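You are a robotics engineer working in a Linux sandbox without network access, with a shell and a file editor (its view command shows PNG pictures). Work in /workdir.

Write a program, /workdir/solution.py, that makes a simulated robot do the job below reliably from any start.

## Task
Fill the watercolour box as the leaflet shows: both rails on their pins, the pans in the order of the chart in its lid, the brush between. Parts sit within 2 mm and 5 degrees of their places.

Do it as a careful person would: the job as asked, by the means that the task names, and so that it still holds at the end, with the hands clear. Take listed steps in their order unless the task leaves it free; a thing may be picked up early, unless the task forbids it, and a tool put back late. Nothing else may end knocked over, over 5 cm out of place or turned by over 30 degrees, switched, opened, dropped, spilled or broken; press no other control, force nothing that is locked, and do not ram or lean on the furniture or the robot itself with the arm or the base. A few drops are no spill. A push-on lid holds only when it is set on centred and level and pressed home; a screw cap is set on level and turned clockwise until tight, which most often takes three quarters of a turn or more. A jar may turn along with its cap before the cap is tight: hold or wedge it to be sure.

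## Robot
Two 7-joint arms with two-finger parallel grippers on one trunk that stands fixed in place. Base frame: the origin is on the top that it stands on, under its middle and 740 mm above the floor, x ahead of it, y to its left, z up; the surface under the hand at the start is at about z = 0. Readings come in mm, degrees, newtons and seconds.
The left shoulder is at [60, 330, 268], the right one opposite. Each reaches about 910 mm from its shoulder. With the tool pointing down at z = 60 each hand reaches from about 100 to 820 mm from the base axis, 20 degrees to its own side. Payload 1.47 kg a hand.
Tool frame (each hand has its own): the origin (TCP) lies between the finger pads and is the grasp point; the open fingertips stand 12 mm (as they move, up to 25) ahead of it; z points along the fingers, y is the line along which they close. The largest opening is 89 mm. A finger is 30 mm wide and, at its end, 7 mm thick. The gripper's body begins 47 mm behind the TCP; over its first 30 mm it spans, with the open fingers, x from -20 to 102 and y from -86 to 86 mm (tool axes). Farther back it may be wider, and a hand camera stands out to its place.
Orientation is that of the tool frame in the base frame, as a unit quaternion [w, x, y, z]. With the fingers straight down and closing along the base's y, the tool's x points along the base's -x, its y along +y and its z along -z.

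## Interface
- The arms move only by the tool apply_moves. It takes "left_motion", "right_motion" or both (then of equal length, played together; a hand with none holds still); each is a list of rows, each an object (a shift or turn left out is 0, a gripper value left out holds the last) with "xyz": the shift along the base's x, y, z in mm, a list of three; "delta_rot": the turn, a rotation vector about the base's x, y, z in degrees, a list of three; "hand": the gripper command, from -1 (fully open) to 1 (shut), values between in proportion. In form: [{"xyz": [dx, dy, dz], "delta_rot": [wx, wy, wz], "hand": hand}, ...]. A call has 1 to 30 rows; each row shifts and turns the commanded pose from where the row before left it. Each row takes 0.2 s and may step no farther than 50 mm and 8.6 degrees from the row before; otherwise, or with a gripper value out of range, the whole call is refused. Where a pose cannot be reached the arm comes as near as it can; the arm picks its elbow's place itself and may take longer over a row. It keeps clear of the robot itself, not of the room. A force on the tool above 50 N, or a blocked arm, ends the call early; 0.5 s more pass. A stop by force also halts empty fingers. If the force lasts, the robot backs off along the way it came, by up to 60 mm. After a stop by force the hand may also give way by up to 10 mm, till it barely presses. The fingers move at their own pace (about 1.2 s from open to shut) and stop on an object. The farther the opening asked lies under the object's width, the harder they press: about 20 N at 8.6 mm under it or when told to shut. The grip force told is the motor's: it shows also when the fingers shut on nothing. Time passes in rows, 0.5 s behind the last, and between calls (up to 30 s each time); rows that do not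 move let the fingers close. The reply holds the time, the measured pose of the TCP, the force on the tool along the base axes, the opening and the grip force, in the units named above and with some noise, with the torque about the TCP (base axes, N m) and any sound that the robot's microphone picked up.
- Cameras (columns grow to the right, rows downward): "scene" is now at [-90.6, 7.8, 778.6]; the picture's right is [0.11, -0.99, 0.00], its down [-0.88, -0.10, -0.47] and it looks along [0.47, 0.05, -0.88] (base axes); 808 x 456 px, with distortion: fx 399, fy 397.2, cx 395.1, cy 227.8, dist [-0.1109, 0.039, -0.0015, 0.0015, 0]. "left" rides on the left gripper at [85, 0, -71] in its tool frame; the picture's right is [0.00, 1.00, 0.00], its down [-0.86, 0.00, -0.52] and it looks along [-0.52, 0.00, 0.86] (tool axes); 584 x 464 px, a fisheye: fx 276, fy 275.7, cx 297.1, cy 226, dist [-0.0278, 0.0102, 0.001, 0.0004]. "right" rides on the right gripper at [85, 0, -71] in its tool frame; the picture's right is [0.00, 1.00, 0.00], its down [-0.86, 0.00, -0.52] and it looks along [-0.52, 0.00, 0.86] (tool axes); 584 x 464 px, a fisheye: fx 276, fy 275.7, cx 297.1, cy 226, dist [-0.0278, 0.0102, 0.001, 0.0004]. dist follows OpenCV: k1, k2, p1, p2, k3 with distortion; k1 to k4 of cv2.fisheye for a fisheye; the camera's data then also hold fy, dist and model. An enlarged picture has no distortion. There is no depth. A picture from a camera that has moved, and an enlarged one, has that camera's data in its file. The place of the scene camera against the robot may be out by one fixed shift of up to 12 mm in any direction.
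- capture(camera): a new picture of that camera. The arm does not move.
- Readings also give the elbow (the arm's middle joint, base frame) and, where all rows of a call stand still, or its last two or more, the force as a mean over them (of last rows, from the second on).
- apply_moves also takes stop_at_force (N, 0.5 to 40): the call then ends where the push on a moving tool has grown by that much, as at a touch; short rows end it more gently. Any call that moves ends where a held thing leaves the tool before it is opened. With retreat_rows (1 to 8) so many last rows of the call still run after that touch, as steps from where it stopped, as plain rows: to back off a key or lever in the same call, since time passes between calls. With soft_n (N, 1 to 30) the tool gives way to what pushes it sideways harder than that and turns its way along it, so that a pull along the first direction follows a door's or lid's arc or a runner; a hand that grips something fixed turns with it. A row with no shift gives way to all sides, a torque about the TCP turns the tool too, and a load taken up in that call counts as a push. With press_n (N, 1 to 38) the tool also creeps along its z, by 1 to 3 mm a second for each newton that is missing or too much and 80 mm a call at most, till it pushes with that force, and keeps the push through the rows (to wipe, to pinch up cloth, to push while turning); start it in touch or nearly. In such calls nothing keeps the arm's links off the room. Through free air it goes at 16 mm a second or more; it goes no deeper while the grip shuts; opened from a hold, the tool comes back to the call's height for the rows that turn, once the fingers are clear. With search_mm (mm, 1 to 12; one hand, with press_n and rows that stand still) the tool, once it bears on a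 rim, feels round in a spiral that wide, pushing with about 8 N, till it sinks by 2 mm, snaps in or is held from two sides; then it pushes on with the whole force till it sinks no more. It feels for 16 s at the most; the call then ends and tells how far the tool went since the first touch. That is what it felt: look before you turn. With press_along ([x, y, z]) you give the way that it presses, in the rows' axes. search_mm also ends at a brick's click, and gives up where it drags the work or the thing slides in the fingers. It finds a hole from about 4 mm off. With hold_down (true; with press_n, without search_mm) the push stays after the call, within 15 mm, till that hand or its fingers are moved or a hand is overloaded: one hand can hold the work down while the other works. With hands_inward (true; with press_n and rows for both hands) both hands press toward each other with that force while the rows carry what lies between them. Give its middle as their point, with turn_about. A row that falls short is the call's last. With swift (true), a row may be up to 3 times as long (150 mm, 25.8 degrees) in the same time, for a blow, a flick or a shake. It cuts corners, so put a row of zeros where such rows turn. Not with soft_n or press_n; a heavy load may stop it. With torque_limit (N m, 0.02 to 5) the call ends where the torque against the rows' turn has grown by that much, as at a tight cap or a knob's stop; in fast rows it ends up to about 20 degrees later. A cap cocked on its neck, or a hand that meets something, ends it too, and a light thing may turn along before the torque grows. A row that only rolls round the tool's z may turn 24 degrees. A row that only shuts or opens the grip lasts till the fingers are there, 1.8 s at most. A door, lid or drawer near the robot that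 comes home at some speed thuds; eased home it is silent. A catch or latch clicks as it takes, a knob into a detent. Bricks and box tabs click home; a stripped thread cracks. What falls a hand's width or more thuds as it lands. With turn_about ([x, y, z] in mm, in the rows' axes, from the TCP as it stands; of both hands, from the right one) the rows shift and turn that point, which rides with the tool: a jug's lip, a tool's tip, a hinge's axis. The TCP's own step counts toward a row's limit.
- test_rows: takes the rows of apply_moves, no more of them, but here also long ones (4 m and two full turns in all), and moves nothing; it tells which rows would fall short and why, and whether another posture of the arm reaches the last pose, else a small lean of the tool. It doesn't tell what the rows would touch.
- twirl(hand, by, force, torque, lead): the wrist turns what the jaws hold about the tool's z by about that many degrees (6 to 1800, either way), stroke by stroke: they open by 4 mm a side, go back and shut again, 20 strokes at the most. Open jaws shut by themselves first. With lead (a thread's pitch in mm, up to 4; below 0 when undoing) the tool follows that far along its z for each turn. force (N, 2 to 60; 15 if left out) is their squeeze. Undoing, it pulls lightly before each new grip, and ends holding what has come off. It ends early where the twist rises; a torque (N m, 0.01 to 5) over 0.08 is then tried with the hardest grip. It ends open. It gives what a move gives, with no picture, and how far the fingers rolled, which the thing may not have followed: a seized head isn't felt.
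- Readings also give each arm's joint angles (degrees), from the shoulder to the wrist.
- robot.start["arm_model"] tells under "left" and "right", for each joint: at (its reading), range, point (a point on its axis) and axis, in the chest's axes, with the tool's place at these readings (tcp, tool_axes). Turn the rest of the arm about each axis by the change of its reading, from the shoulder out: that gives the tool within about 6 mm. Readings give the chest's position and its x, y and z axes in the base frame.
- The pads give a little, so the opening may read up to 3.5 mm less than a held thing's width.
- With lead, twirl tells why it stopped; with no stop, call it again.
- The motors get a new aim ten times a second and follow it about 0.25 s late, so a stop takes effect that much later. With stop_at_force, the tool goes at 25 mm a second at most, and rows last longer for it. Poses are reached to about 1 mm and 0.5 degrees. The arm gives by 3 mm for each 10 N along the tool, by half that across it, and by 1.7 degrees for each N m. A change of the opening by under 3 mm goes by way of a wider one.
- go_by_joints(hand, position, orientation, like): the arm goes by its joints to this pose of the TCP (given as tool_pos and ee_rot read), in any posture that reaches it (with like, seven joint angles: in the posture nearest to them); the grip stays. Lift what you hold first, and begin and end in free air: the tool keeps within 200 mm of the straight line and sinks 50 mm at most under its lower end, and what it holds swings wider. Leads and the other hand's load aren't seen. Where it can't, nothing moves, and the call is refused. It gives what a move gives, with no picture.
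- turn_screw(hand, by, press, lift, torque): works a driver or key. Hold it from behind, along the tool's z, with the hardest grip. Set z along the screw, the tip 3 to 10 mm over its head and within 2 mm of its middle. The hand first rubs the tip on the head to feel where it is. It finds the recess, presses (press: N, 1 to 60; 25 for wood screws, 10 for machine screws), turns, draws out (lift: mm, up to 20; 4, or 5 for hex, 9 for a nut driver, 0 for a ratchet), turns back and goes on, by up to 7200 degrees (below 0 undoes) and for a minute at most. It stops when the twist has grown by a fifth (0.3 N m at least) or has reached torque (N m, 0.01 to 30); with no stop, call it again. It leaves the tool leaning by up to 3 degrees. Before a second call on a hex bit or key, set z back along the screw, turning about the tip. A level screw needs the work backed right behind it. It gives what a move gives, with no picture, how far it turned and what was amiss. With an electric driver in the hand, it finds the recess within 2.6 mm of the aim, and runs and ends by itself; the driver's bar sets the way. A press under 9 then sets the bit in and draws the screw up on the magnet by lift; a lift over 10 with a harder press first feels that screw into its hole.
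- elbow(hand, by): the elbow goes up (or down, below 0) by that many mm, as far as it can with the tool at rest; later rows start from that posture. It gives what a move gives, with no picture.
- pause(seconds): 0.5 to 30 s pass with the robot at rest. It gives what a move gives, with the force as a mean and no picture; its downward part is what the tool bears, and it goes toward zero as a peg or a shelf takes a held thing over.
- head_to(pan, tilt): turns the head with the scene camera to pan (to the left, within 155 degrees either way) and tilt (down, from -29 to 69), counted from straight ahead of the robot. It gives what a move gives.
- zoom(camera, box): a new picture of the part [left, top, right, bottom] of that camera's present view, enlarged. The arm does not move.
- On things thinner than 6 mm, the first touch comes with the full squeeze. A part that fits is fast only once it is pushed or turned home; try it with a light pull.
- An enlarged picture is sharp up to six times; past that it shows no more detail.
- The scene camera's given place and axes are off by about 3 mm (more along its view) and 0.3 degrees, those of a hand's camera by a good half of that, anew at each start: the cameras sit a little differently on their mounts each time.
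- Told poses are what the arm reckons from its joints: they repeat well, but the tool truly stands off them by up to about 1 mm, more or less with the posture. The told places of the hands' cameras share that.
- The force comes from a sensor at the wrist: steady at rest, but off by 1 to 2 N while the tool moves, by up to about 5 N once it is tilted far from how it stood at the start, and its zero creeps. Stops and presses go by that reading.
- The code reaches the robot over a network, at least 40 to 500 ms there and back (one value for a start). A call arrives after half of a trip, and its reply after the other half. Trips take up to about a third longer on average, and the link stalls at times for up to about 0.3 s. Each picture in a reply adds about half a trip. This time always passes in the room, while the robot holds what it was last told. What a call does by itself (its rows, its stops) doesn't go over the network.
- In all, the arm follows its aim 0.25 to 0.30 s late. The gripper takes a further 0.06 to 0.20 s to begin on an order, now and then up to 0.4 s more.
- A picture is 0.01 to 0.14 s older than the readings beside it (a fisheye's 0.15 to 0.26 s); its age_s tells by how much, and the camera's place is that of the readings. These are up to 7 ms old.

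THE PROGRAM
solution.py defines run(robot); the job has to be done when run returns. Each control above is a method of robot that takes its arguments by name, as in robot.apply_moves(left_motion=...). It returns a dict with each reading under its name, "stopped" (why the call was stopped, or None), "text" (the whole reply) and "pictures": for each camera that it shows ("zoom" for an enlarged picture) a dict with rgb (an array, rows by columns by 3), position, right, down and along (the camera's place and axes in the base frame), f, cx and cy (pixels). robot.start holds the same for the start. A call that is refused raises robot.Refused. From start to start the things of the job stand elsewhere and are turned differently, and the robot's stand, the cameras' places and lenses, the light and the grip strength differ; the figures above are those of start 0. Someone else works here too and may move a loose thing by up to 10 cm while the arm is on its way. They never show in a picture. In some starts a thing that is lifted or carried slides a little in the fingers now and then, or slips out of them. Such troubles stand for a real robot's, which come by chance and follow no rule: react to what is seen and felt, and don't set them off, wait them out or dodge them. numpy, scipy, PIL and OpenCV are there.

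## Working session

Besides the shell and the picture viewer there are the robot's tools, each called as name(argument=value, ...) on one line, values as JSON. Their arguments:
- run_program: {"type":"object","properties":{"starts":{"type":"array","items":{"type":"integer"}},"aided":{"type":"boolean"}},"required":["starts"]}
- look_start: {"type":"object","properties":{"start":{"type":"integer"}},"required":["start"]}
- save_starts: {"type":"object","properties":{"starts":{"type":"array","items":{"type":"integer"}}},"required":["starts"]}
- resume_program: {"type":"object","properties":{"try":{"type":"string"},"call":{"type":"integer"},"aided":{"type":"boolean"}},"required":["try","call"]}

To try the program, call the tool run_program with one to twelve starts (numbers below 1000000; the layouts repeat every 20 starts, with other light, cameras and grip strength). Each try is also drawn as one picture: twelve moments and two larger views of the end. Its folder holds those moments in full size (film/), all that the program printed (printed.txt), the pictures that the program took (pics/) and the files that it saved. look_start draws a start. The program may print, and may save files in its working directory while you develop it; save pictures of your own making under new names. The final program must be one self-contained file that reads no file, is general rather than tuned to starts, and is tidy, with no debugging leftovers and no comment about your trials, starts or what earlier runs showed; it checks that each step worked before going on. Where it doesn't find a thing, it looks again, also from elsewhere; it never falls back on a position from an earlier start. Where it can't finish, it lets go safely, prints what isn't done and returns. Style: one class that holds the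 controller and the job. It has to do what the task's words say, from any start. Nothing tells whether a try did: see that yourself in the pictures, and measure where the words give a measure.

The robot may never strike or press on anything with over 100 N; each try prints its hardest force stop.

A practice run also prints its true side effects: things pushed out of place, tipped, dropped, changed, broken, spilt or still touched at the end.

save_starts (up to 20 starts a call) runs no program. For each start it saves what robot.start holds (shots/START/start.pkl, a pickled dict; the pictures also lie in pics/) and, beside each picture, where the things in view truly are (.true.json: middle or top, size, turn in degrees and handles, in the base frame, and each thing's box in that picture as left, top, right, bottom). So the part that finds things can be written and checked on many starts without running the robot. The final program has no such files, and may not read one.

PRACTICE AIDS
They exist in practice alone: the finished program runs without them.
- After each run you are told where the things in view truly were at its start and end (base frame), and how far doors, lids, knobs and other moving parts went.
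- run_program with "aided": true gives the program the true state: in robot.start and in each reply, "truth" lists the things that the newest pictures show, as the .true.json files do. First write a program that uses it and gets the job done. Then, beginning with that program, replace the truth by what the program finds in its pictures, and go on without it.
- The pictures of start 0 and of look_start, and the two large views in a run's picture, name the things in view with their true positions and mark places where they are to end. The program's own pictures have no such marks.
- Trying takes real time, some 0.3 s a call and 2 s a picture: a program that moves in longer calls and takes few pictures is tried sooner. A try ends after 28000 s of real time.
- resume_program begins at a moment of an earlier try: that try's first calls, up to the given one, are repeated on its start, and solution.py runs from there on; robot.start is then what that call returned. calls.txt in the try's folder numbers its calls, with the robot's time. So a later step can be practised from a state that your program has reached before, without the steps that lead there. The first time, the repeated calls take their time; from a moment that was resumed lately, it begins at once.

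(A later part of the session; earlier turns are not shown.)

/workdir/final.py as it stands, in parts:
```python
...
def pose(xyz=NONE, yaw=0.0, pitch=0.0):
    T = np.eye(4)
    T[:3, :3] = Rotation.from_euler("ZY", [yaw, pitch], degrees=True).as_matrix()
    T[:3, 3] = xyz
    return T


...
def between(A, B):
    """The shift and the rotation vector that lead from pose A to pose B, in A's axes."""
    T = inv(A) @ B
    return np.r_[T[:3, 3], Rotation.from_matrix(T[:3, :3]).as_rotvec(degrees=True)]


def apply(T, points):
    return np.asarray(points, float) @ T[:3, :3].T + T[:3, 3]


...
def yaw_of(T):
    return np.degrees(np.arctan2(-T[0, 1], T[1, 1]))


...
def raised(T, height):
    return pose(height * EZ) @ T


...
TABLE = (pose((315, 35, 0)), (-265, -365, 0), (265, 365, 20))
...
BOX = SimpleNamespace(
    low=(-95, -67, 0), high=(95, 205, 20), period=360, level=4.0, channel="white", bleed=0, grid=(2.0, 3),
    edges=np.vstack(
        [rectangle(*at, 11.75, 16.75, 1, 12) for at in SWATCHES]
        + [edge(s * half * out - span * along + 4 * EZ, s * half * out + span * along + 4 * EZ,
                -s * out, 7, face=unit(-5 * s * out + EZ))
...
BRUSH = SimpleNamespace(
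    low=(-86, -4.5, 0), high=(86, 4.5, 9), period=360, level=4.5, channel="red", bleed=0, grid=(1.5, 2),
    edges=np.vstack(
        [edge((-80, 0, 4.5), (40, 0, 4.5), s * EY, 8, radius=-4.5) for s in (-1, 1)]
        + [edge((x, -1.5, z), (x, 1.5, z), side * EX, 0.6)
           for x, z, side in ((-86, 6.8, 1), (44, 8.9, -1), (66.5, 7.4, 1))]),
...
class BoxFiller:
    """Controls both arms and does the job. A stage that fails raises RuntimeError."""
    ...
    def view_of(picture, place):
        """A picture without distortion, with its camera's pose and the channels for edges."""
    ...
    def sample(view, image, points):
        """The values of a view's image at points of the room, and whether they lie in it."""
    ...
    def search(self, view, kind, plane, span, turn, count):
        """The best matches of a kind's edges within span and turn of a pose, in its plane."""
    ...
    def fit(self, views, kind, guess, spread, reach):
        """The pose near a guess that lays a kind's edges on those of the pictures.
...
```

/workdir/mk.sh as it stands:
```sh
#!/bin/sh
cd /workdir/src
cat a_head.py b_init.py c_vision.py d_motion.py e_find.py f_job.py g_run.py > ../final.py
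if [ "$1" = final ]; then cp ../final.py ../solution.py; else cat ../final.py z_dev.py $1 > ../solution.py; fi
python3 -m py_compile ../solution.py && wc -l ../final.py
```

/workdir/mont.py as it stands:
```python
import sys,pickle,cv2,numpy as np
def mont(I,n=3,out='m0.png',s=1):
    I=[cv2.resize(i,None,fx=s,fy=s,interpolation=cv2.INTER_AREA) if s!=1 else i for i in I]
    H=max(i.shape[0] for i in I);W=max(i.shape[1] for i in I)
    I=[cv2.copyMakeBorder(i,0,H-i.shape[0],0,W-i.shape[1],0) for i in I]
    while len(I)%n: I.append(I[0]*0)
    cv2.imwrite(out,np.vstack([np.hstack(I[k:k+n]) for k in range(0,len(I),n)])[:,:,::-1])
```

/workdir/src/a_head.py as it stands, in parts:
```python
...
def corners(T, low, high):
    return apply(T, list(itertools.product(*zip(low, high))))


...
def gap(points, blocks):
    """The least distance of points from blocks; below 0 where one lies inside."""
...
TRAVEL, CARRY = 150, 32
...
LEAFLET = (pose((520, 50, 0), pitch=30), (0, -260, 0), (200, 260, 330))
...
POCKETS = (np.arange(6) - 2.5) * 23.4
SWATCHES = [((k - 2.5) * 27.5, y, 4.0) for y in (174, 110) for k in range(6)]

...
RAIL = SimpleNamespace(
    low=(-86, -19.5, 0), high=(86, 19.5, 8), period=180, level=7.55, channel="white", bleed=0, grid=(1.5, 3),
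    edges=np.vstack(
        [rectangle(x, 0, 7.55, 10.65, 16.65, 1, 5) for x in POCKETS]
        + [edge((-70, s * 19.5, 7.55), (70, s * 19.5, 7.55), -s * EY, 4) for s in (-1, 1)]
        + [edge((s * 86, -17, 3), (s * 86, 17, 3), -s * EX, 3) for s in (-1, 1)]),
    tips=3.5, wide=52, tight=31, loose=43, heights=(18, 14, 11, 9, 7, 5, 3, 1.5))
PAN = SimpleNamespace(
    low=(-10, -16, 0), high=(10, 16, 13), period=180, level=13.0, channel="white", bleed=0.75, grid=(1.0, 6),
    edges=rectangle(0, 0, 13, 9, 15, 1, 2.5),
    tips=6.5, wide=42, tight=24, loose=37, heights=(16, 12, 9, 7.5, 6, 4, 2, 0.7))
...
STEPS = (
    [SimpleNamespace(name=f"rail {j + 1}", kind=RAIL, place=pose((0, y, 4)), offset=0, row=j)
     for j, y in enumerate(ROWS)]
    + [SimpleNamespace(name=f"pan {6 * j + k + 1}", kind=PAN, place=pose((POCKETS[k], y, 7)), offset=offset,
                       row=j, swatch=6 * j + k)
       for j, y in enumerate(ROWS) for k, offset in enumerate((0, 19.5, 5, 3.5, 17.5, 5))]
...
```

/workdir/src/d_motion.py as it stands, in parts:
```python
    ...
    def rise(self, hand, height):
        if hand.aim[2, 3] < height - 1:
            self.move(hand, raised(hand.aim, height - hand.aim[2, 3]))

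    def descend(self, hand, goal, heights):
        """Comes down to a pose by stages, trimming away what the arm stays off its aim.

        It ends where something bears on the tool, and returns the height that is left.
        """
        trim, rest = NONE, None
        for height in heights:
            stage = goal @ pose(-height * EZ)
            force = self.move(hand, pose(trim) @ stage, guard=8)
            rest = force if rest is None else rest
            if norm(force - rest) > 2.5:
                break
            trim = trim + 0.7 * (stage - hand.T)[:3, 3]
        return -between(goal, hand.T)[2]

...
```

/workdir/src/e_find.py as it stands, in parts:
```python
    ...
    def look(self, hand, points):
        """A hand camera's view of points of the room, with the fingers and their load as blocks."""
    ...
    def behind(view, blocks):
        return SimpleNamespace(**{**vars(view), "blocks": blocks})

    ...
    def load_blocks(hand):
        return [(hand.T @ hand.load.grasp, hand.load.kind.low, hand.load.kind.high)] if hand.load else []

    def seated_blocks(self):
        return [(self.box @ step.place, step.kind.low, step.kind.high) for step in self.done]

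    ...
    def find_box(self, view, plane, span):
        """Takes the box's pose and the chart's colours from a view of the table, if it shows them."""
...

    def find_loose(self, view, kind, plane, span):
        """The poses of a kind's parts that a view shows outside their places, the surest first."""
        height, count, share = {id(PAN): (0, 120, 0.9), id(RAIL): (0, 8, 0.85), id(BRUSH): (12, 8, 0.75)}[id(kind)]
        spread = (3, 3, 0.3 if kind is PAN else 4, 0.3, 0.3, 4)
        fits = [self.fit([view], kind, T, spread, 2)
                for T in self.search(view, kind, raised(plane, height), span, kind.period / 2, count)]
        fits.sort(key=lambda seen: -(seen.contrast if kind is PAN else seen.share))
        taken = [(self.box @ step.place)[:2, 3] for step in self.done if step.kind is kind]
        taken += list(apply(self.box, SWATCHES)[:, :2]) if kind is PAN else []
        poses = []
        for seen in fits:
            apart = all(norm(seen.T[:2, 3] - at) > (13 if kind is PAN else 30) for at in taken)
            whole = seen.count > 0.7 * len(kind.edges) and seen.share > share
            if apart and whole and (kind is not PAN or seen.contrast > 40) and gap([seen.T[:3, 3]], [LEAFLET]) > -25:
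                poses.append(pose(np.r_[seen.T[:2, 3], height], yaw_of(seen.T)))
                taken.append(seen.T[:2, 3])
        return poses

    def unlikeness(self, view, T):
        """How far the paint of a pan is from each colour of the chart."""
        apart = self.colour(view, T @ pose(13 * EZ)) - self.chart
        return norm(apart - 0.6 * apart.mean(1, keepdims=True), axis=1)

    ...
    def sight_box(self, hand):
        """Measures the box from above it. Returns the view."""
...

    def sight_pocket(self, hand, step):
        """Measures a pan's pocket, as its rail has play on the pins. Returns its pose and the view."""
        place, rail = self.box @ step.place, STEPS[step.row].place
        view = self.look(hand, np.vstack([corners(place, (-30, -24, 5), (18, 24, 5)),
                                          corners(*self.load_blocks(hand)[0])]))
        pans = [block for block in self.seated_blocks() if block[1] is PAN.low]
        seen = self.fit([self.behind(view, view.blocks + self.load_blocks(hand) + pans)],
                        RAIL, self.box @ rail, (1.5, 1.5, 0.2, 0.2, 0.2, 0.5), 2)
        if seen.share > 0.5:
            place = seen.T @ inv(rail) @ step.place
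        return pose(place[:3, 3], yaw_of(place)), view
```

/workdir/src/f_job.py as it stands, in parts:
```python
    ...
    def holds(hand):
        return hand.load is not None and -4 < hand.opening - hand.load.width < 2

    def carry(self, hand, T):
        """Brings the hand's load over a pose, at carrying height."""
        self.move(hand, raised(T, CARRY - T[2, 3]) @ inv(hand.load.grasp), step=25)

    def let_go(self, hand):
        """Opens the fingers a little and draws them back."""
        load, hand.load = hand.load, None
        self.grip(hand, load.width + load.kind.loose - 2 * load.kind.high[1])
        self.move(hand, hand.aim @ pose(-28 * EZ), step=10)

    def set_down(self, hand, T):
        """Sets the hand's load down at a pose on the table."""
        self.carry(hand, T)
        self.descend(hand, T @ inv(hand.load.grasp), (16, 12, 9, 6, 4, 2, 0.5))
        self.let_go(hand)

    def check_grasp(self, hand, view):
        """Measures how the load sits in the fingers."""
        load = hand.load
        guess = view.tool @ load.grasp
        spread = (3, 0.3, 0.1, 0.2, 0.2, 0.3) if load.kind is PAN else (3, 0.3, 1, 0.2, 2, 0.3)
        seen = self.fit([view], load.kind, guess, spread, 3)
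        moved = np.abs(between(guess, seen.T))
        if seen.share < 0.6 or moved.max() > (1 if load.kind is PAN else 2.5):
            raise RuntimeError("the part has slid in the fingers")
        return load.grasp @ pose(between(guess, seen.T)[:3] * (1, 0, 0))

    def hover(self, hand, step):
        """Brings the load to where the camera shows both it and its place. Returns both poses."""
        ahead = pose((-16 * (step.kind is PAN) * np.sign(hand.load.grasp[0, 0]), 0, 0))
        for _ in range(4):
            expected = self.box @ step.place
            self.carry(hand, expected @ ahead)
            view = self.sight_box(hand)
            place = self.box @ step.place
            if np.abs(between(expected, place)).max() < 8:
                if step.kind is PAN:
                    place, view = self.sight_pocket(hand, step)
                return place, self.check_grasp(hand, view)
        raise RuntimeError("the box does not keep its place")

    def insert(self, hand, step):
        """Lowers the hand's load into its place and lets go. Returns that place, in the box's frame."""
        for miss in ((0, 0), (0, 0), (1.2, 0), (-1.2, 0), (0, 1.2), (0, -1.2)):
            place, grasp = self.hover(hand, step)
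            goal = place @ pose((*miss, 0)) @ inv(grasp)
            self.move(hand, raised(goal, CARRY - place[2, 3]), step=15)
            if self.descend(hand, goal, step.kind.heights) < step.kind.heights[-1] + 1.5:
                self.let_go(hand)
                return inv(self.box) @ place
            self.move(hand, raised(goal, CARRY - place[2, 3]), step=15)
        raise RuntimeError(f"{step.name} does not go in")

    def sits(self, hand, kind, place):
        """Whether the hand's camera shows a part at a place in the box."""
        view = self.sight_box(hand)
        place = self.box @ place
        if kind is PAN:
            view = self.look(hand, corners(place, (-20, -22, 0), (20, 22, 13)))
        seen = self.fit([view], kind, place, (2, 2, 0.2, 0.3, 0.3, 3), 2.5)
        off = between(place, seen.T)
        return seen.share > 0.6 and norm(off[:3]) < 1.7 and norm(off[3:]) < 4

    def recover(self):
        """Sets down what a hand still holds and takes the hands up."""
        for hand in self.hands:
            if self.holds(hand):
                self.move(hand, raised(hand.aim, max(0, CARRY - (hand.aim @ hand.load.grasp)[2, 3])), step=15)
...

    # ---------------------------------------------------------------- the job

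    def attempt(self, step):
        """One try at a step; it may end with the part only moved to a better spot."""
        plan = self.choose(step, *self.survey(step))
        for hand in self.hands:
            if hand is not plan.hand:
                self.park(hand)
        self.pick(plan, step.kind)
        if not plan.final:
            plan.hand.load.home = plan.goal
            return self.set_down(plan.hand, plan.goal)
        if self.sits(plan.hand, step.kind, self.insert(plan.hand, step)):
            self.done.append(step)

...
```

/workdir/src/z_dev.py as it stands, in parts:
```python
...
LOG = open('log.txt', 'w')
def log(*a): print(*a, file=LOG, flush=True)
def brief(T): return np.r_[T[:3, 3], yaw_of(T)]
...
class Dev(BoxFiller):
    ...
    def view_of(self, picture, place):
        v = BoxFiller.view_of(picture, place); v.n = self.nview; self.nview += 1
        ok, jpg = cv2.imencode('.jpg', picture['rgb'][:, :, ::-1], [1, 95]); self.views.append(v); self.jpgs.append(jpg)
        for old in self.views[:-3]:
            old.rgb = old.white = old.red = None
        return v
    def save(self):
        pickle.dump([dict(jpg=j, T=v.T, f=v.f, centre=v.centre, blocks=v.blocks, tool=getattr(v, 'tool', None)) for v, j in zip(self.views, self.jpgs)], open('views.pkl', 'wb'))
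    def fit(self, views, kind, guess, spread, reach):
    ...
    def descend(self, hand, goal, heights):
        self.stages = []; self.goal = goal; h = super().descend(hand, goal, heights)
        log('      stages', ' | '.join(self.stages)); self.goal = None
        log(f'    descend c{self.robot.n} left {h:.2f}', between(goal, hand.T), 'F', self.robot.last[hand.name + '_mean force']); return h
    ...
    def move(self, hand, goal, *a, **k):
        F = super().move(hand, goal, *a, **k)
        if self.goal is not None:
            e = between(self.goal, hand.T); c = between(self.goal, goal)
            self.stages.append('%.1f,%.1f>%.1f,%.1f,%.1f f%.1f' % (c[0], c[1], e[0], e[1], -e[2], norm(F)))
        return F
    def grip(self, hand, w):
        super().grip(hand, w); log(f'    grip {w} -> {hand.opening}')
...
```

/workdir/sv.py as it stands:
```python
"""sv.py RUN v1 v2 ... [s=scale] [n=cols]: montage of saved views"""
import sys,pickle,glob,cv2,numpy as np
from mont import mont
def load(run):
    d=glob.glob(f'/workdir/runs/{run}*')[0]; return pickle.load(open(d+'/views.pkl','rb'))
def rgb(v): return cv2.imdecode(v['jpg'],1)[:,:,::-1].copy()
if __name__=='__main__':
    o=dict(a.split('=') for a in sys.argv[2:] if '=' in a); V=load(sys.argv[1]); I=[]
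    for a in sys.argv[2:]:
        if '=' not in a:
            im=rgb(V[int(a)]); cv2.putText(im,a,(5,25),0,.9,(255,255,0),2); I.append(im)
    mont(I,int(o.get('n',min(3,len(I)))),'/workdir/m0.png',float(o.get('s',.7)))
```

```bash
cd /workdir; grep -n -A22 "== pan 1 " runs/016_start2/log.txt | cut -c1-230 | head -50; echo; grep -n -A17 "== pan 3 " runs/016_start1/log.txt | cut -c1-230 | head -18;  grep -n -A24 "== pan 6 " runs/016_start1/log.txt | cut -c1-230 | head -46
```

```text
48:== pan 1 call 89 t 120
49-   box v15 True [267.45  44.81   0.   -86.88]
50-   loose pan 12 
51-   loose brush 1 [(493, 292, -96)]
52-   plan left final [320.48 295.99   0.   -77.12] grip [262.69  -7.44  31.4  110.32   0.     0.  ] goal [294.72 104.89   7.   -86.88] 136.92697712206837
53-    grip 42 -> 42.4
54-     match v16 pan [317.48 284.95  -0.15 -77.  ] d [10.1  -5.39 -0.15  0.01  0.16  0.12] share 0.97 n 31
55-     match v17 pan [317.71 284.55  -0.41 -76.91] d [ 0.44  0.14 -0.25  0.    0.21  0.09] share 1.00 n 32
56-      stages 0.0,0.0>-0.2,-0.7,15.9 f0.5 | 0.1,0.5>-0.3,0.1,10.7 f0.2 | 0.3,0.4>0.8,0.4,5.6 f0.5 | -0.2,0.1>-0.3,0.0,2.9 f0.5 | -0.0,0.1>-0.5,0.4,1.3 f0.5 | 0.3,-0.2>0.7,0.2,0.4 f0.3
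57-    descend c105 left 0.41 [ 0.73  0.16 -0.41 -0.16 -0.02  0.34] F [0.11, -0.17, 0.28]
58-    grip 24 -> 31.9
59-     match v18 box [266.9   32.71  -0.47 -86.83] d [12.06 -1.21 -0.47 -0.46 -0.13  0.05] share 0.85 n 64
60-     match v19 box [265.39  34.93  -0.14 -87.62] d [-2.31 -1.39 -0.14 -0.31  0.01 -0.79] share 0.66 n 39
61-     fit v[20] rail [296.74  35.2    3.67 -87.06] d [ 1.03  0.84 -0.33 -0.02 -0.21  0.57] share 0.92 n 49 c 44
62-     fit v[20] pan [294.71  76.51  33.08 -87.06] d [-0.05  0.17 -0.01 -0.01  0.   -0.01] share 0.73 n 16 c 18
63-      stages 0.0,0.0>-0.0,0.3,16.8 f0.3 | 0.0,-0.2>-0.2,-0.5,11.6 f0.2 | 0.2,0.2>-0.1,0.1,8.8 f0.3 | 0.2,0.1>-0.0,0.1,7.9 f0.3 | 0.3,0.0>-0.2,-0.2,6.0 f0.4 | 0.4,0.2>0.1,0.0,3.8 f0.4 | 0.4,0.2>-0.1,0.1,2.5 f0.4 | 0.4,0.1>0.6,0.
64-    descend c121 left 1.13 [ 0.56  0.33 -1.13 -0.25  0.07 -0.06] F [0.1, -0.22, 0.18]
65-    grip 37 -> 37.2
66-     match v21 box [266.73  32.72  -0.51 -87.02] d [ 2.26  1.25 -0.51 -0.37 -0.24  0.6 ] share 0.86 n 56
67-     fit v[22] pan [293.84  93.71   6.17 -87.06] d [-2.03 -0.49 -0.29  0.01  0.42 -0.61] share 1.00 n 32 c 181
68-   sits False
69:== pan 1 call 125 t 165
70-   box v23 True [267.51  44.81   0.   -86.87]
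71-   loose pan 12 
72-   loose brush 1 [(493, 292, -96)]
73-   plan right final [300.08 105.89   0.   -86.82] grip [497.64  61.16  31.4   32.02   0.     0.  ] goal [294.77 104.88   7.   -86.87] 31.48897997780955
74-    grip 42 -> 42.4
75-     match v24 pan [294.24  89.69  -0.08 -86.64] d [15.85 -6.73 -0.08 -0.01  0.13  0.19] share 0.81 n 26
76-     match v25 pan [293.55  89.2    0.03 -86.75] d [ 0.45 -0.71  0.11 -0.   -0.16 -0.11] share 0.75 n 24
77-      stages -0.0,0.0>-0.4,0.2,15.8 f0.4 | 0.3,-0.2>0.6,-0.1,10.1 f0.4 | -0.1,-0.1>-0.6,0.0,5.7 f0.4 | 0.3,-0.1>0.3,0.1,2.7 f0.3 | 0.1,-0.1>0.2,0.2,1.5 f0.5 | -0.0,-0.2>0.1,0.2,0.2 f0.6
78-    descend c141 left 0.17 [ 0.09  0.15 -0.17 -0.    0.16 -0.15] F [0.28, -0.48, -0.14]
79-    grip 24 -> 38.9
80-  TROUBLE 142 the grip missed
81:== pan 1 call 143 t 191
82-   box v26 True [267.1   44.16   0.   -86.74]
83-   loose pan 12 
84-   loose brush 1 [(493, 292, -96)]
85-   loose pan 5 
86-   loose brush 2 [(489, 280, -95), (493, 321, 84)]
87-   loose pan 6 
88-   loose brush 0 []
89-   loose pan 5 
90-   loose brush 0 []
91-   loose pan 5 
92-   loose brush 0 []
93-   loose pan 4 [(120, -72, -74), (224, -114, -89), (180, -176, 85), (554, -74, 0)]
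94-   loose brush 0 []
95-   loose pan 5 
96-   loose brush 1 [(108, -372, 90)]
97-  TROUBLE 162 pan 1 is not in sight

86:== pan 3 call 152 t 201
87-   box v27 True [269.99  60.77   0.   -89.38]
88-   loose pan 12 
89-   loose brush 2 [(498, 226, -82), (492, 268, 97)]
90-   plan right final [ 293.92 -182.14    0.    -76.07] grip [275.19  31.31  31.4   72.62   0.     0.  ] goal [300.36  72.8    7.   -89.38] 31.769499380395757
91-    grip 42 -> 42.2
92-     match v28 pan [ 297.67 -181.54   -0.2   -75.7 ] d [ 0.32  3.79 -0.2  -0.01  0.13  0.37] share 1.00 n 32
93-     match v29 pan [ 297.67 -181.48   -0.45  -75.61] d [-0.06  0.01 -0.25  0.    0.12  0.09] share 1.00 n 32
94-      stages 0.0,-0.0>-0.0,-0.1,16.0 f0.2 | 0.0,0.1>-0.2,-0.1,10.3 f0.3 | 0.2,0.1>0.2,0.2,6.4 f0.4 | 0.0,-0.0>-0.2,0.2,2.6 f0.4 | 0.2,-0.2>-0.3,0.1,0.7 f0.3 | 0.4,-0.3>-0.3,0.2,0.7 f0.2
95-    descend c169 left 0.65 [-0.34  0.21 -0.65  0.09 -0.07 -0.16] F [-0.17, 0.0, -0.05]
96-    grip 24 -> 32.0
97-     match v30 box [273.59  61.7   -0.54 -89.3 ] d [-0.89  3.61 -0.54 -0.35 -0.13  0.08] share 0.94 n 113
98-     fit v[31] rail [303.58  61.65   3.73 -89.28] d [ 0.42 -0.52 -0.27 -0.03 -0.05  0.02] share 0.85 n 39 c 13
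99-     fit v[31] pan [300.62  55.15  31.2  -89.32] d [ 1.22 -0.01  0.05 -0.03  0.    0.08] share 1.00 n 22 c 111
100-  TROUBLE 174 the part has slid in the fingers
101-      stages 0.0,0.0>0.2,0.1,15.6 f0.2 | -0.2,-0.0>-0.7,0.0,12.0 f0.2 | 0.3,-0.1>0.5,0.8,8.5 f0.2 | -0.0,-0.6>-0.3,-0.4,6.2 f0.3 | 0.2,-0.3>-0.2,-0.7,4.3 f0.1 | 0.3,0.1>-0.1,-0.1,1.8 f0.2 | 0.4,0.2>-0.0,-0.1,0.6 f0.3
102-    descend c183 left 0.60 [-0.02 -0.1  -0.6   0.04 -0.32  0.17] F [-0.07, -0.04, -0.29]
103-    grip 37 -> 37.1
164:== pan 6 call 290 t 366
165-   box v53 True [270.    60.76   0.   -89.38]
166-   loose pan 9 
167-   loose brush 2 [(498, 226, -82), (492, 268, 97)]
168-   plan right final [149.15 -11.1    0.   122.12] grip [ 334.51   75.02   31.4  -132.9     0.      0.  ] goal [301.13   2.59   7.   -89.38] 36.98455705111283
169-    grip 42 -> 42.2
170-     match v54 pan [152.23 -10.81  -0.2  122.64] d [-1.39 -2.77 -0.2   0.01  0.14  0.53] share 1.00 n 32
171-     match v55 pan [151.99 -10.57  -0.35 122.65] d [ 0.33  0.08 -0.14 -0.01  0.05  0.  ] share 1.00 n 32
172-      stages 0.0,0.0>0.2,0.1,15.2 f0.1 | -0.1,-0.1>0.0,-0.1,10.6 f0.1 | -0.1,0.0>-0.3,0.2,6.0 f0.3 | 0.1,-0.2>-0.5,0.1,3.7 f0.2 | 0.5,-0.3>0.0,0.0,1.3 f0.3 | 0.4,-0.3>-0.3,0.0,-0.2 f0.2
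173-    descend c307 left -0.25 [-0.32  0.02  0.25  0.05 -0.16  0.03] F [0.03, 0.14, 0.09]
174-    grip 24 -> 32.0
175-     match v56 box [274.38  33.87  -0.41 -89.14] d [26.93  4.08 -0.41 -0.37  0.06  0.24] share 0.76 n 78
176-     match v57 box FAILED [274.38  33.87  -0.   -89.14]
177-     match v57 box [273.86  61.61  -0.21 -89.02] d [-27.74  -0.1   -0.21  -0.21   0.2    0.12] share 0.89 n 68
178-     match v58 box [274.24  33.95  -0.44 -89.13] d [27.66 -0.09 -0.44 -0.27  0.04 -0.1 ] share 0.74 n 78
179-     match v59 box [274.38  34.09  -0.35 -89.03] d [-0.14  0.15 -0.35 -0.41  0.17  0.09] share 0.68 n 58
180-     fit v[60] rail [303.8   35.9    3.92 -89.05] d [-1.31 -1.06 -0.08 -0.01  0.06 -0.02] share 0.36 n 12 c 0
181-     fit v[60] pan [305.71 -40.09  31.19 -89.11] d [ 0.09  0.01 -0.05 -0.01 -0.    0.02] share 1.00 n 22 c 110
182-      stages -0.0,0.0>-0.5,0.3,15.3 f0.2 | 0.3,-0.2>0.7,-0.0,12.1 f0.4 | -0.2,-0.2>-0.4,-0.1,9.8 f0.3 | 0.1,-0.2>0.9,-0.0,7.6 f1.7 | -0.5,-0.1>0.9,0.1,7.5 f6.1
183-    descend c324 left 7.45 [ 0.92  0.06 -7.45  0.    0.   -0.01] F [-1.3, -0.35, 6.0]
184-     match v61 box [274.75  34.07  -0.28 -89.07] d [ 0.02  0.36 -0.28 -0.42  0.13 -0.04] share 0.70 n 60
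185-     fit v[62] rail [304.15  35.72   3.93 -89.02] d [-1.18 -1.07 -0.07 -0.01  0.05  0.05] share 0.36 n 12 c 0
186-     fit v[62] pan [306.49 -39.68  31.29 -89.12] d [ 0.08 -0.01 -0.05 -0.01 -0.    0.02] share 1.00 n 22 c 110
187-   STOPPED 333 stopped in row 3 (right hand): the force on the tool changed by as much as was asked; the commanded pose now lies on the row's line, as far along as the tool got
188-  TROUBLE 333 stopped in row 3 (right hand): the force on the tool changed by as much as was asked; the commanded pose now lies on the row's line, as far along as the tool got
--
192:== pan 6 call 345 t 432
193-   box v63 True [270.02  60.76   0.   -89.37]
194-   loose pan 9 
195-   loose brush 2 [(498, 226, -82), (493, 268, 98)]
196-   plan right final [149.48 -11.21   0.   122.41] grip [ 334.47   74.96   31.4  -132.55    0.      0.  ] goal [301.15   2.6    7.   -89.37] 36.990461448173846
197-    grip 42 -> 42.2
198-     match v64 pan [152.24 -10.72  -0.2  122.89] d [-1.07 -2.59 -0.2   0.01  0.14  0.48] share 1.00 n 32
199-     match v65 pan [152.24 -10.95  -0.39 122.87] d [-0.19  0.13 -0.19 -0.    0.06 -0.03] share 1.00 n 32
200-      stages 0.0,0.0>-0.1,0.4,16.2 f0.4 | 0.1,-0.3>-0.6,0.0,9.7 f0.4 | 0.5,-0.3>-0.1,-0.3,5.8 f0.4 | 0.5,-0.1>-0.2,-0.2,2.9 f0.4 | 0.7,0.0>0.7,0.3,1.9 f0.4 | 0.2,-0.2>-0.3,-0.4,-0.2 f0.4
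201-    descend c361 left -0.20 [-0.29 -0.39  0.2   0.05  0.1  -0.16] F [-0.23, -0.28, 0.05]
202-    grip 24 -> 32.0
203-     match v66 box [274.37  61.5   -0.38 -89.12] d [-0.7   4.36 -0.38 -0.34  0.09  0.25] share 0.83 n 68
204-     fit v[67] rail [303.74  62.91   3.93 -89.19] d [-0.95 -1.12 -0.07 -0.02  0.09 -0.07] share 0.88 n 30 c 14
205-     fit v[67] pan [301.43 -13.55  31.94 -89.54] d [ 0.41 -0.04 -0.05 -0.03  0.    0.09] share 1.00 n 22 c 104
206-      stages 0.0,0.0>-0.1,-0.1,15.5 f0.3 | 0.1,0.1>-0.2,-0.1,12.5 f0.3 | 0.3,0.2>-0.3,-0.2,8.9 f0.4 | 0.5,0.4>0.7,0.5,7.3 f0.4 | 0.0,0.0>-0.3,0.6,6.2 f0.6 | 0.3,-0.4>-0.0,-0.4,4.0 f0.4 | 0.3,-0.1>-0.0,-0.3,2.0 f0.5 | 0.3,0.2>-
207-    descend c375 left 0.97 [-0.03 -0.44 -0.97  0.24 -0.08 -0.16] F [-0.36, -0.23, -0.34]
208-    grip 37 -> 37.1
209-     match v68 box [274.42  33.88  -0.35 -89.11] d [27.62 -0.38 -0.35 -0.36 -0.08  0.01] share 0.69 n 83
210-     fit v[69] pan [304.62 -22.67   6.84 -88.95] d [-0.54 -0.   -0.   -0.   -0.    0.23] share 0.28 n 9 c 0
211-   sits False
```

```bash
cd /workdir; cat > st.py <<'E'
import re,glob,sys,numpy as np
np.set_printoptions(precision=2,suppress=True)
X=[];Y=[];L=[];first=[]
for f in sum([glob.glob(f'runs/{a}*/log.txt') for a in sys.argv[1:]],[]):
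    for l in open(f):
        if 'stages' in l:
            S=np.array([[float(x) for x in re.findall(r'-?\d+\.\d',s)] for s in l.split('|')])
            if S[:,5].max()>1.5: continue
            first.append(S[0,2:4]); L.append(S[-1,2:4])
            for k in range(2,len(S)):
                for a in(0,1): X.append([S[k,a],S[k,a]-S[k-1,a],S[k-1,2+a]-S[k-1,a],S[k-2,2+a]-S[k-2,a]]); Y.append(S[k,2+a]-S[k,a])
X=np.array(X);Y=np.array(Y);print(len(Y),'first',np.std(first,0),np.mean(first,0),'last',np.std(L,0),np.abs(L).max(0),'err-cmd sd',Y.std())
for cols in([1],[2],[2,3],[1,2,3]):
    b=np.linalg.lstsq(X[:,cols],Y,rcond=None)[0]; print(cols,b,(Y-X[:,cols]@b).std())
E
python3 st.py 016
```

```text
264 first [0.25 0.27] [-0.01 -0.12] last [0.33 0.29] [0.7 0.8] err-cmd sd 0.33444352826692986
[1] [-0.16] 0.3326600450400267
[2] [0.39] 0.31137416935152
[2, 3] [0.29 0.29] 0.299238836711202
[1, 2, 3] [-0.34  0.08  0.47] 0.2982439849149697
```

```bash
cd /workdir; cat > off.py <<'E'
import pickle,glob,re,sys
exec(open('/workdir/final.py').read())
from sv import load,rgb
np.set_printoptions(precision=2,suppress=True,linewidth=190)
s=BoxFiller.__new__(BoxFiller)
def mk(d):
    v=s.view_of(dict(rgb=rgb(d),f=d['f'],cx=d['centre'][0],cy=d['centre'][1]),d['T']); v.blocks=d['blocks']; v.tool=d['tool']; return v
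def brief(T): return np.r_[T[:3,3],yaw_of(T)]
def logged(run,pat):
    out=[]
    for l in open(glob.glob(f'/workdir/runs/{run}*')[0]+'/log.txt'):
        m=re.search(pat+r' \[([^\]]*)\]',l)
        if m: a=[float(x) for x in m.group(2).split()]; out.append((int(m.group(1)),pose(a[:3],a[3])))
    return out
E
cat > cb.py <<'E'
from off import *
import copy
def sub(k,sel): c=copy.copy(k); c.edges=k.edges[sel]; return c
E=BOX.edges; chart=E[:,1]>80
for run in('015','016_start1','016_start2'):
    V=load(run)
    for n,T in logged(run,r'match v(\d+) box')[:5]:
        v=mk(V[n]); T=pose(T[:3,3]*(1,1,0),yaw_of(T))
        f=s.fit([v],sub(BOX,~chart),T,(3,3,3,.02,.02,2),1.5)
        g=[s.fit([v],sub(BOX,sel),f.T,(3,3,3,.02,.02,.02),2) for sel in(chart&(E[:,1]<140),chart&(E[:,1]>140))]
        print(run,n,apply(inv(T),v.T[:3,3]).round(),between(T,f.T)[[0,1,2,5]],round(f.share,2),f.count,*[f'{between(f.T,x.T)[:3]} {x.count}' for x in g])
E
python3 cb.py
```

```text
015 6 [-89.  30. 132.] [-0.15  0.24 -0.33  0.24] 0.74 40 [ 0.17 -1.22  0.5 ] 36 [ 0.8  -0.64 -0.17] 24
015 7 [-85.  30. 131.] [-0.01  0.25 -0.58  0.24] 0.87 47 [ 0.1  -1.23  0.57] 39 [ 0.8  -0.59 -0.16] 21
015 8 [-85.  29. 133.] [-0.    0.68  0.09  0.26] 0.95 53 [ 0.15 -1.58 -0.08] 38 [ 0.83 -0.95 -0.84] 22
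015 12 [-87. -34. 131.] [-0.03  1.02 -1.64  0.12] 0.86 49 [ 0.09 -1.5   1.16] 28 [0. 0. 0.] 0
015 13 [-84. -31. 132.] [-0.01  0.07 -0.69  0.15] 0.98 55 [-0.01 -0.82  0.12] 28 [-0. -0.  0.] 0
016_start1 6 [-83.  27. 133.] [ 0.    0.15 -0.27  0.17] 0.94 51 [-0.11 -1.1   0.12] 40 [ 0.14 -0.89 -0.39] 22
016_start1 7 [-84.  31. 134.] [ 0.    0.34 -0.02  0.17] 0.96 54 [-0.13 -1.31 -0.01] 38 [ 0.05 -1.23 -0.44] 23
016_start1 11 [ 86. -38. 130.] [ 0.02 -0.11  0.34 -0.13] 0.87 48 [-0.01 -1.21  0.57] 11 [ 0.  0. -0.] 0
016_start1 12 [ 86. -33. 132.] [ 0.04  0.09  0.2  -0.11] 1.0 57 [ 0.22 -1.52  0.96] 13 [0. 0. 0.] 0
016_start1 16 [-127.   28.  132.] [-0.51  0.65  0.19  0.61] 0.86 38 [ 1.2  -1.27  0.44] 28 [ 1.54 -1.26  0.03] 8
016_start2 6 [ 73.  31. 129.] [ 0.03 -0.05 -1.02 -0.03] 0.88 49 [-0.07 -1.04  0.13] 40 [0. 0. 0.] 0
016_start2 7 [ 84.  30. 130.] [-0.01  0.01 -0.9  -0.1 ] 0.94 51 [-0.07 -1.06  0.16] 39 [-0.72 -0.31 -0.53] 11
016_start2 8 [ 83.  30. 131.] [ 0.03 -0.05 -1.06  0.01] 0.91 52 [-0.15 -1.12  0.16] 38 [-0.81 -0.26 -0.68] 11
016_start2 12 [-93. -30. 129.] [ 0.53  0.39 -1.51  0.36] 0.77 41 [-0.01 -1.01  0.21] 29 [0. 0. 0.] 0
016_start2 13 [-84. -30. 129.] [-0.04  0.09 -1.1   0.17] 0.96 54 [-0.01 -1.02  0.2 ] 28 [-0.  0.  0.] 0
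```

```bash
cd /workdir; cat > tb.py <<'E'
from off import *
import time
for run,ns in(('015',(3,9,14,21)),('016_start1',(27,53)),('016_start2',(15,23))):
    V=load(run)
    for n in ns:
        v=mk(V[n]); s.find_box(v,TABLE[0],TABLE[2][:2]); t=time.time()
        C=s.search(v,BRUSH,raised(TABLE[0],12),TABLE[2][:2],180,8)
        F=[s.fit([v],BRUSH,T,(3,3,4,.3,.3,4),2) for T in C]
        print(run,n,round(time.time()-t,1),*[f'{brief(f.T).round()} {f.share:.2f} {f.count} {f.contrast:.0f};' for f in F[:5]],len(BRUSH.edges))
E
python3 tb.py; python3 sv.py 015 3 9 s=.9
```

```text
015 3 2.4 [ 496.  242.   12. -100.] 0.56 25 0; [504. 280.  11.  81.] 0.56 25 0; [489. 200.  12. -99.] 0.49 22 0; [482.  12.   8. -93.] 0.51 23 0; [475. 133.  11.  79.] 0.31 14 0; 45
015 9 2.4 [ 497.  240.   13. -100.] 0.64 29 0; [506. 279.  10.  80.] 0.67 30 0; [490. 199.  13. -98.] 0.49 22 0; [480.  13.  12. -93.] 0.29 13 0; [475. 136.  11.  80.] 0.36 16 0; 45
015 14 2.4 [ 496.  242.   12. -101.] 0.53 24 0; [504. 279.  13.  80.] 0.67 30 0; [490. 199.  12. -99.] 0.47 21 0; [ 499.  255.   11. -101.] 0.51 23 0; [475. 136.  12.  79.] 0.31 14 0; 45
015 21 2.4 [ 496.  242.   12. -100.] 0.47 21 0; [503. 280.  12.  79.] 0.53 24 0; [ 489.  199.   12. -100.] 0.44 20 0; [475. 134.  11.  79.] 0.33 15 0; [483.  51.  12.  86.] 0.40 18 0; 45
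016_start1 27 2.3 [497. 229.  11. -81.] 0.67 30 0; [493. 267.   9.  98.] 0.71 32 0; [505. 188.  13. -80.] 0.29 13 0; [502. 196.  11. -84.] 0.44 20 0; [454.  31.  13. -83.] 0.29 13 0; 45
016_start1 53 2.3 [497. 229.  11. -82.] 0.64 29 0; [493. 267.  10. 101.] 0.58 26 0; [504. 188.  10. -83.] 0.62 28 0; [502. 195.  11. -83.] 0.51 23 0; [452.  31.  11. -84.] 0.31 14 0; 45
016_start2 15 2.2 [494. 292.   9. -96.] 0.78 35 32; [497. 334.  12.  85.] 0.56 25 0; [489. 251.  10. -97.] 0.56 25 0; [444.  42.  13. -87.] 0.44 20 0; [424.  41.   9. -87.] 0.49 22 0; 45
016_start2 23 2.1 [492. 291.  12. -96.] 0.71 32 0; [496. 335.  11.  85.] 0.62 28 0; [488. 251.  12. -97.] 0.58 26 0; [491. 260.  12. -94.] 0.42 19 0; [454.  21.  11. -81.] 0.47 21 0; 45
```

View /workdir/m0.png

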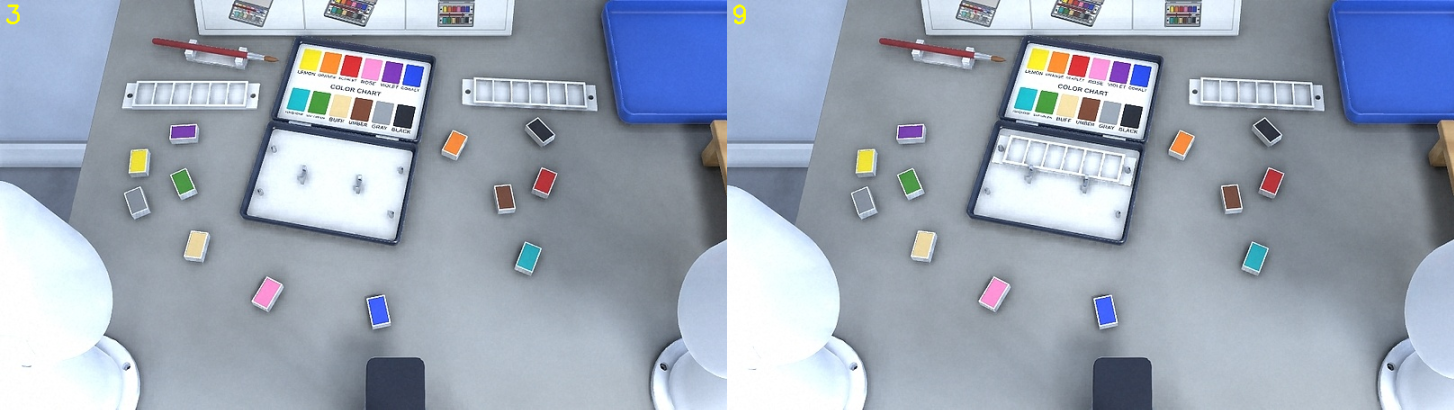

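```bash
cd /workdir; ls runs/015_start0/pics | head -8; ls runs/015_start0/pics | wc -l; du -sh runs/015_start0; df -h /workdir | tail -1; cat > tb.py <<'E'
from off import *
def place(p):
    T=pose(p['position']); T[:3,:3]=Rotation.from_matrix(np.array([p['right'],p['down'],p['along']]).T).as_matrix(); return T
Vs=[mk(load(r)[n]) for r,n in(('015',9),('016_start1',53),('016_start2',23))]
for n in (7,18,4,12):
    p=pickle.load(open(f'runs/013_start{n}/out.pkl','rb'))['scene'][0]; Vs.append(s.view_of(p,place(p)))
for v in Vs:
    s.find_box(v,TABLE[0],TABLE[2][:2])
    for T in s.search(v,BRUSH,raised(TABLE[0],12),TABLE[2][:2],180,3):
        x,y=np.meshgrid(np.arange(-92,92,8),np.arange(-3,4),indexing='ij')
        r=s.sample(v,v.red,apply(T,np.stack([x,y,0*x+4.5],-1)))[0].max(1)
        print(brief(T).round(),r.round().astype(int))
E
python3 tb.py
```

```text
000_left.json
000_left.png
000_right.json
000_right.png
000_scene.json
000_scene.png
002_scene.json
002_scene.png
132
40M	runs/015_start0
/dev/vda        252G  2.0G   80G   3% /
[ 496.  240.   12. -100.] [ 1 49 77 72 73 74 78 76 74 80 84 88 89 92 94 98 87 42 -7 -7 26 42 22]
[504. 281.  12.  80.] [-7 57 90 97 92 91 87 86 83 79 74 77 79 74 73 73 76 35  0 -1  0  0  0]
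[ 489.  200.   12. -100.] [ 76  79  76  74  80  83  87  88  92  94  97  86  27  -5  -6  34  42  16   2 -22  -2  23  28]
[498. 227.  12. -82.] [ 0 55 68 72 76 76 76 73 74 73 75 80 78 79 78 78 76 31 -5 -4 27 33 11]
[490. 268.  12. 100.] [-4 42 78 77 77 80 79 79 74 74 75 74 76 76 76 71 68 38  2  0  0  0  0]
[504. 188.  12. -82.] [76 75 72 75 74 74 79 79 79 78 78 77 37 -4 -4 24 34 15  3  2  2  2  4]
[492. 293.  12. -96.] [ 0 49 70 68 70 72 70 69 68 73 75 78 80 84 88 90 87 36 -2 -5 21 43 22]
[496. 335.  12.  84.] [ -4  64  85  91  87  83  81  76  74  72  66  71  71  70  71  68  70  26  -4 -23 -23 -23 -23]
[489. 252.  12. -96.] [72 70 68 68 73 75 78 81 85 89 90 86 29 -5 -4 24 42 20  2  0  0  0  0]
[492. 299.  12. -88.] [-22  50  65  64  60  62  64  61  59  65  71  71  65  60  67  75  75  17  -4   1  29  35  14]
[490. 342.  12.  92.] [ -5  63  74  73  63  61  70  72  69  62  59  60  65  62  60  65  62   7 -23 -22 -23 -24 -24]
[492. 262.  12. -90.] [61 65 60 58 62 69 71 69 60 65 74 74 54 -4  0 14 37 23  0  1  1  0  1]
[494. 284.  12. -86.] [-4 43 63 62 69 71 63 53 56 64 66 67 66 61 58 62 61 31 -3  6 22 33 18]
[490. 326.  12.  94.] [ -1  53  61  62  59  63  68  68  65  64  54  56  66  72  67  61  63  19 -12 -23 -24 -23 -24]
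[495. 244.  12. -88.] [71 63 53 56 65 65 67 66 60 58 62 62 27 -2  6 25 33 15  1  1  1  0  1]
[490. 278.  12. -90.] [ 1 59 65 63 66 69 73 75 78 78 79 82 81 81 82 80 83 39 -3 -1 31 43 26]
[490. 320.  12.  90.] [ -3  76  81  80  82  81  81  82  79  77  77  74  73  68  64  63  66  33  -4 -21 -22 -21 -22]
[489. 239.  12. -90.] [68 72 75 76 78 80 82 81 81 82 80 82 61 -5 -4 23 44 31  1  1  2  1  1]
[492. 269.  12. -94.] [ 3 44 62 66 64 65 66 65 66 71 70 76 79 83 80 84 81 36 -1  1 21 40 30]
[495. 310.  12.  86.] [ -1  45  82  83  80  83  79  75  70  70  66  65  66  65  64  65  62  37   3   1  -2 -17 -20]
[496. 335.  12.  86.] [ 82  80  82  79  75  70  68  65  65  67  64  65  66  62  21   2   2  -9 -18 -20 -19 -19 -19]
```

```bash
cd /workdir; ls runs/015_start0/pics | sed -n 7,14p; grep -n zoom runs/015_start0/calls.txt | head -3 | cut -c1-150; cd src; python3 - <<'E'
s=open('a_head.py').read()
s=s.replace("for y in (174, 110)","for y in (173, 109)")
s=s.replace("loose=43, heights=(18, 14, 11, 9, 7, 5, 3, 1.5))","loose=42.5, heights=(18, 14, 11, 9, 7, 5, 3))")
open('a_head.py','w').write(s)
s=open('d_motion.py').read()
s=s.replace("trim + 0.7 *","trim + 0.3 *")
open('d_motion.py','w').write(s)
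s=open('e_find.py').read()
a=s.index('    def find_loose('); b=s.index('    def unlikeness(')
s=s[:a]+'''    def is_brush(self, view, T):
        """Whether the colours along a pose are those of the red handle, the ferrule and the hair."""
        x, y = np.meshgrid(np.r_[-96, 54, 75, -76:40:8], np.arange(-3, 4))
        red = self.sample(view, view.red, apply(T, np.stack([x, y, 0 * x + 4.5], -1)))[0].max(0)
        handle = np.percentile(red[3:], 20)
        return handle > 20 and max(red[:2]) < 0.5 * handle and red[2] > 0.2 * handle

    def find_loose(self, view, kind, plane, span):
        """The poses of a kind's parts that a view shows outside their places, the surest first."""
        if kind is BRUSH:
            return [T for T in self.search(view, kind, raised(plane, 12), span, 180, 12) if self.is_brush(view, T)]
        taken = [(self.box @ step.place)[:2, 3] for step in self.done if step.kind is kind]
        if kind is PAN:
            fits = [self.fit([view], kind, T, (3, 3, 0.3, 0.3, 0.3, 4), 2)
                    for T in self.search(view, kind, plane, span, 90, 120)]
            fits = sorted((seen for seen in fits if seen.contrast > 40), key=lambda seen: -seen.contrast)
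            taken += list(apply(self.box, SWATCHES)[:, :2])
        else:
            fits = sorted((self.fit([view], kind, T, (3, 3, 4, 0.3, 0.3, 4), 2)
                           for T in self.search(view, kind, plane, span, 90, 8)), key=lambda seen: -seen.count)
        poses = []
        for seen in fits:
            apart = all(norm(seen.T[:2, 3] - at) > (13 if kind is PAN else 30) for at in taken)
            if apart and seen.count > 0.85 * len(kind.edges) and gap([seen.T[:3, 3]], [LEAFLET]) > -25:
                poses.append(pose(seen.T[:3, 3] * (1, 1, 0), yaw_of(seen.T)))
                taken.append(seen.T[:2, 3])
        return poses

'''+s[b:]
a=s.index('    def sight_pocket(')
s=s[:a]+'''    def sight_pocket(self, hand, step):
        """Measures a pan's pocket, as its rail has play on the pins. Returns its pose and the view."""
        place, rail = self.box @ step.place, STEPS[step.row].place
        view = self.look(hand, np.vstack([corners(place, (-30, -24, 5), (18, 24, 5)),
                                          corners(*self.load_blocks(hand)[0])]))
        pans = [block for block in self.seated_blocks() if block[1] is PAN.low]
        seen = self.fit([self.behind(view, view.blocks + self.load_blocks(hand) + pans)],
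                        RAIL, self.box @ rail, (1.5, 1.5, 0.2, 0.2, 0.2, 0.5), 2)
        place = seen.T @ inv(rail) @ step.place
        return pose(place[:3, 3], yaw_of(place)) if seen.share > 0.55 else None, view

'''
open('e_find.py','w').write(s)
s=open('f_job.py').read()
a=s.index('    def hover('); b=s.index('    # ---------------------------------------------------------------- the job')
s=s[:a]+'''    def hover(self, hand, step):
        """Measures a step's place and the load from above. Returns the place and the load's pose in the hand."""
        for _ in range(4):
            middle = self.box @ pose((-step.offset, *step.place[1:3, 3]))
            self.carry(hand, middle)
            before = self.box
            view = self.sight_box(hand)
            place = self.box @ step.place
            if np.abs(between(before, self.box)).max() > 15:
                continue
            if step.kind is PAN:
                self.carry(hand, place @ pose((-16 * np.sign(hand.load.grasp[0, 0]), 0, 0)))
                place, view = self.sight_pocket(hand, step)
            if place is not None:
                return place, self.check_grasp(hand, view)
        raise RuntimeError(f"the place of {step.name} cannot be made out")

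    def insert(self, hand, step):
        """Lowers the hand's load into its place and lets go. Returns that place."""
        for miss in ((0, 0), (0, 0), (1.2, 0), (-1.2, 0), (0, 1.2), (0, -1.2)):
            place, grasp = self.hover(hand, step)
            goal = place @ pose((*miss, 0)) @ inv(grasp)
            self.move(hand, raised(goal, CARRY - place[2, 3]), step=15)
            if self.descend(hand, goal, step.kind.heights) < step.kind.heights[-1] + 1.8:
                self.let_go(hand)
                return place
            self.move(hand, raised(goal, CARRY - place[2, 3]), step=15)
        raise RuntimeError(f"{step.name} does not go in")

    def sits(self, hand, step, place):
        """Whether the hand's camera shows the part that it has let go lying level in its place."""
        if step.kind is PAN:
            view = self.look(hand, corners(place, (-20, -22, 0), (20, 22, 13)))
        else:
            view = self.sight_box(hand)
            place = self.box @ step.place
        seen = self.fit([view], step.kind, place, (2, 2, 0.2, 3, 3, 3), 2.5)
        off = between(place, seen.T)
        return seen.share > 0.6 and norm(off[:2]) < 1.9 and norm(off[3:]) < 4

    def recover(self):
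        """Sets down what a hand still holds, opens it and takes it up."""
        for hand in self.hands:
            if self.holds(hand):
                self.move(hand, raised(hand.aim, max(0, CARRY - (hand.aim @ hand.load.grasp)[2, 3])), step=15)
                self.set_down(hand, hand.load.home)
            elif hand.load:
                self.grip(hand, max(hand.opening, hand.load.width) + 4)
                hand.load = None
            self.rise(hand, TRAVEL)

'''+s[b:]
s=s.replace("self.sits(plan.hand, step.kind, self.insert(plan.hand, step))","self.sits(plan.hand, step, self.insert(plan.hand, step))")
open('f_job.py','w').write(s)
s=open('z_dev.py').read()
s=s.replace("ok, jpg = cv2.imencode('.jpg', picture['rgb'][:, :, ::-1], [1, 95]); self.views.append(v); self.jpgs.append(jpg)","self.views.append(v); self.jpgs.append(self.robot.n)")
s=s.replace("dict(jpg=j,","dict(call=j,")
s=s.replace('''    def grip(self, hand, w):''','''    def check_grasp(self, hand, view):
        g = view.tool @ hand.load.grasp; f = BoxFiller.fit(self, [view], hand.load.kind, g, (4, 1, 4, 2, 10, 2), 4)
        log(f'     held v{view.n}', between(g, f.T), f'share {f.share:.2f}'); return super().check_grasp(hand, view)
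    def grip(self, hand, w):''')
s=s.replace("log('      stages', ' | '.join(self.stages));","print('stages', ' | '.join(self.stages), file=STG, flush=True);")
s=s.replace("def log(*a)","STG = open('stages.txt', 'w')\ndef log(*a)")
open('z_dev.py','w').write(s)
E
../mk.sh; cd ..; sed -i 's#/log.txt#/stages.txt#' st.py
```

```text
002_scene.json
002_scene.png
009_zoom.json
009_zoom.png
014_zoom.json
014_zoom.png
023_zoom.json
023_zoom.png
7:7 14.1 s zoom
11:11 22.4 s zoom
18:18 35.6 s zoom
785 ../final.py
```

```bash
cd /workdir; python3 - <<'E'
s=open('sv.py').read()
s=s.replace("""return pickle.load(open(d+'/views.pkl','rb'))
def rgb(v): return cv2.imdecode(v['jpg'],1)[:,:,::-1].copy()""","""V=pickle.load(open(d+'/views.pkl','rb'))
    F=sorted(glob.glob(d+'/pics/*_zoom.png'),key=lambda f:int(f.split('/')[-1].split('_')[0]))
    if len(F)!=len(V): print('pictures',len(F),'views',len(V))
    for v,f in zip(V,F): v['file']=f
    return V
def rgb(v): return cv2.imread(v['file'])[:,:,::-1].copy()""")
open('sv.py','w').write(s)
E
python3 sv.py 015 3 9
```

```text
(no output)
```

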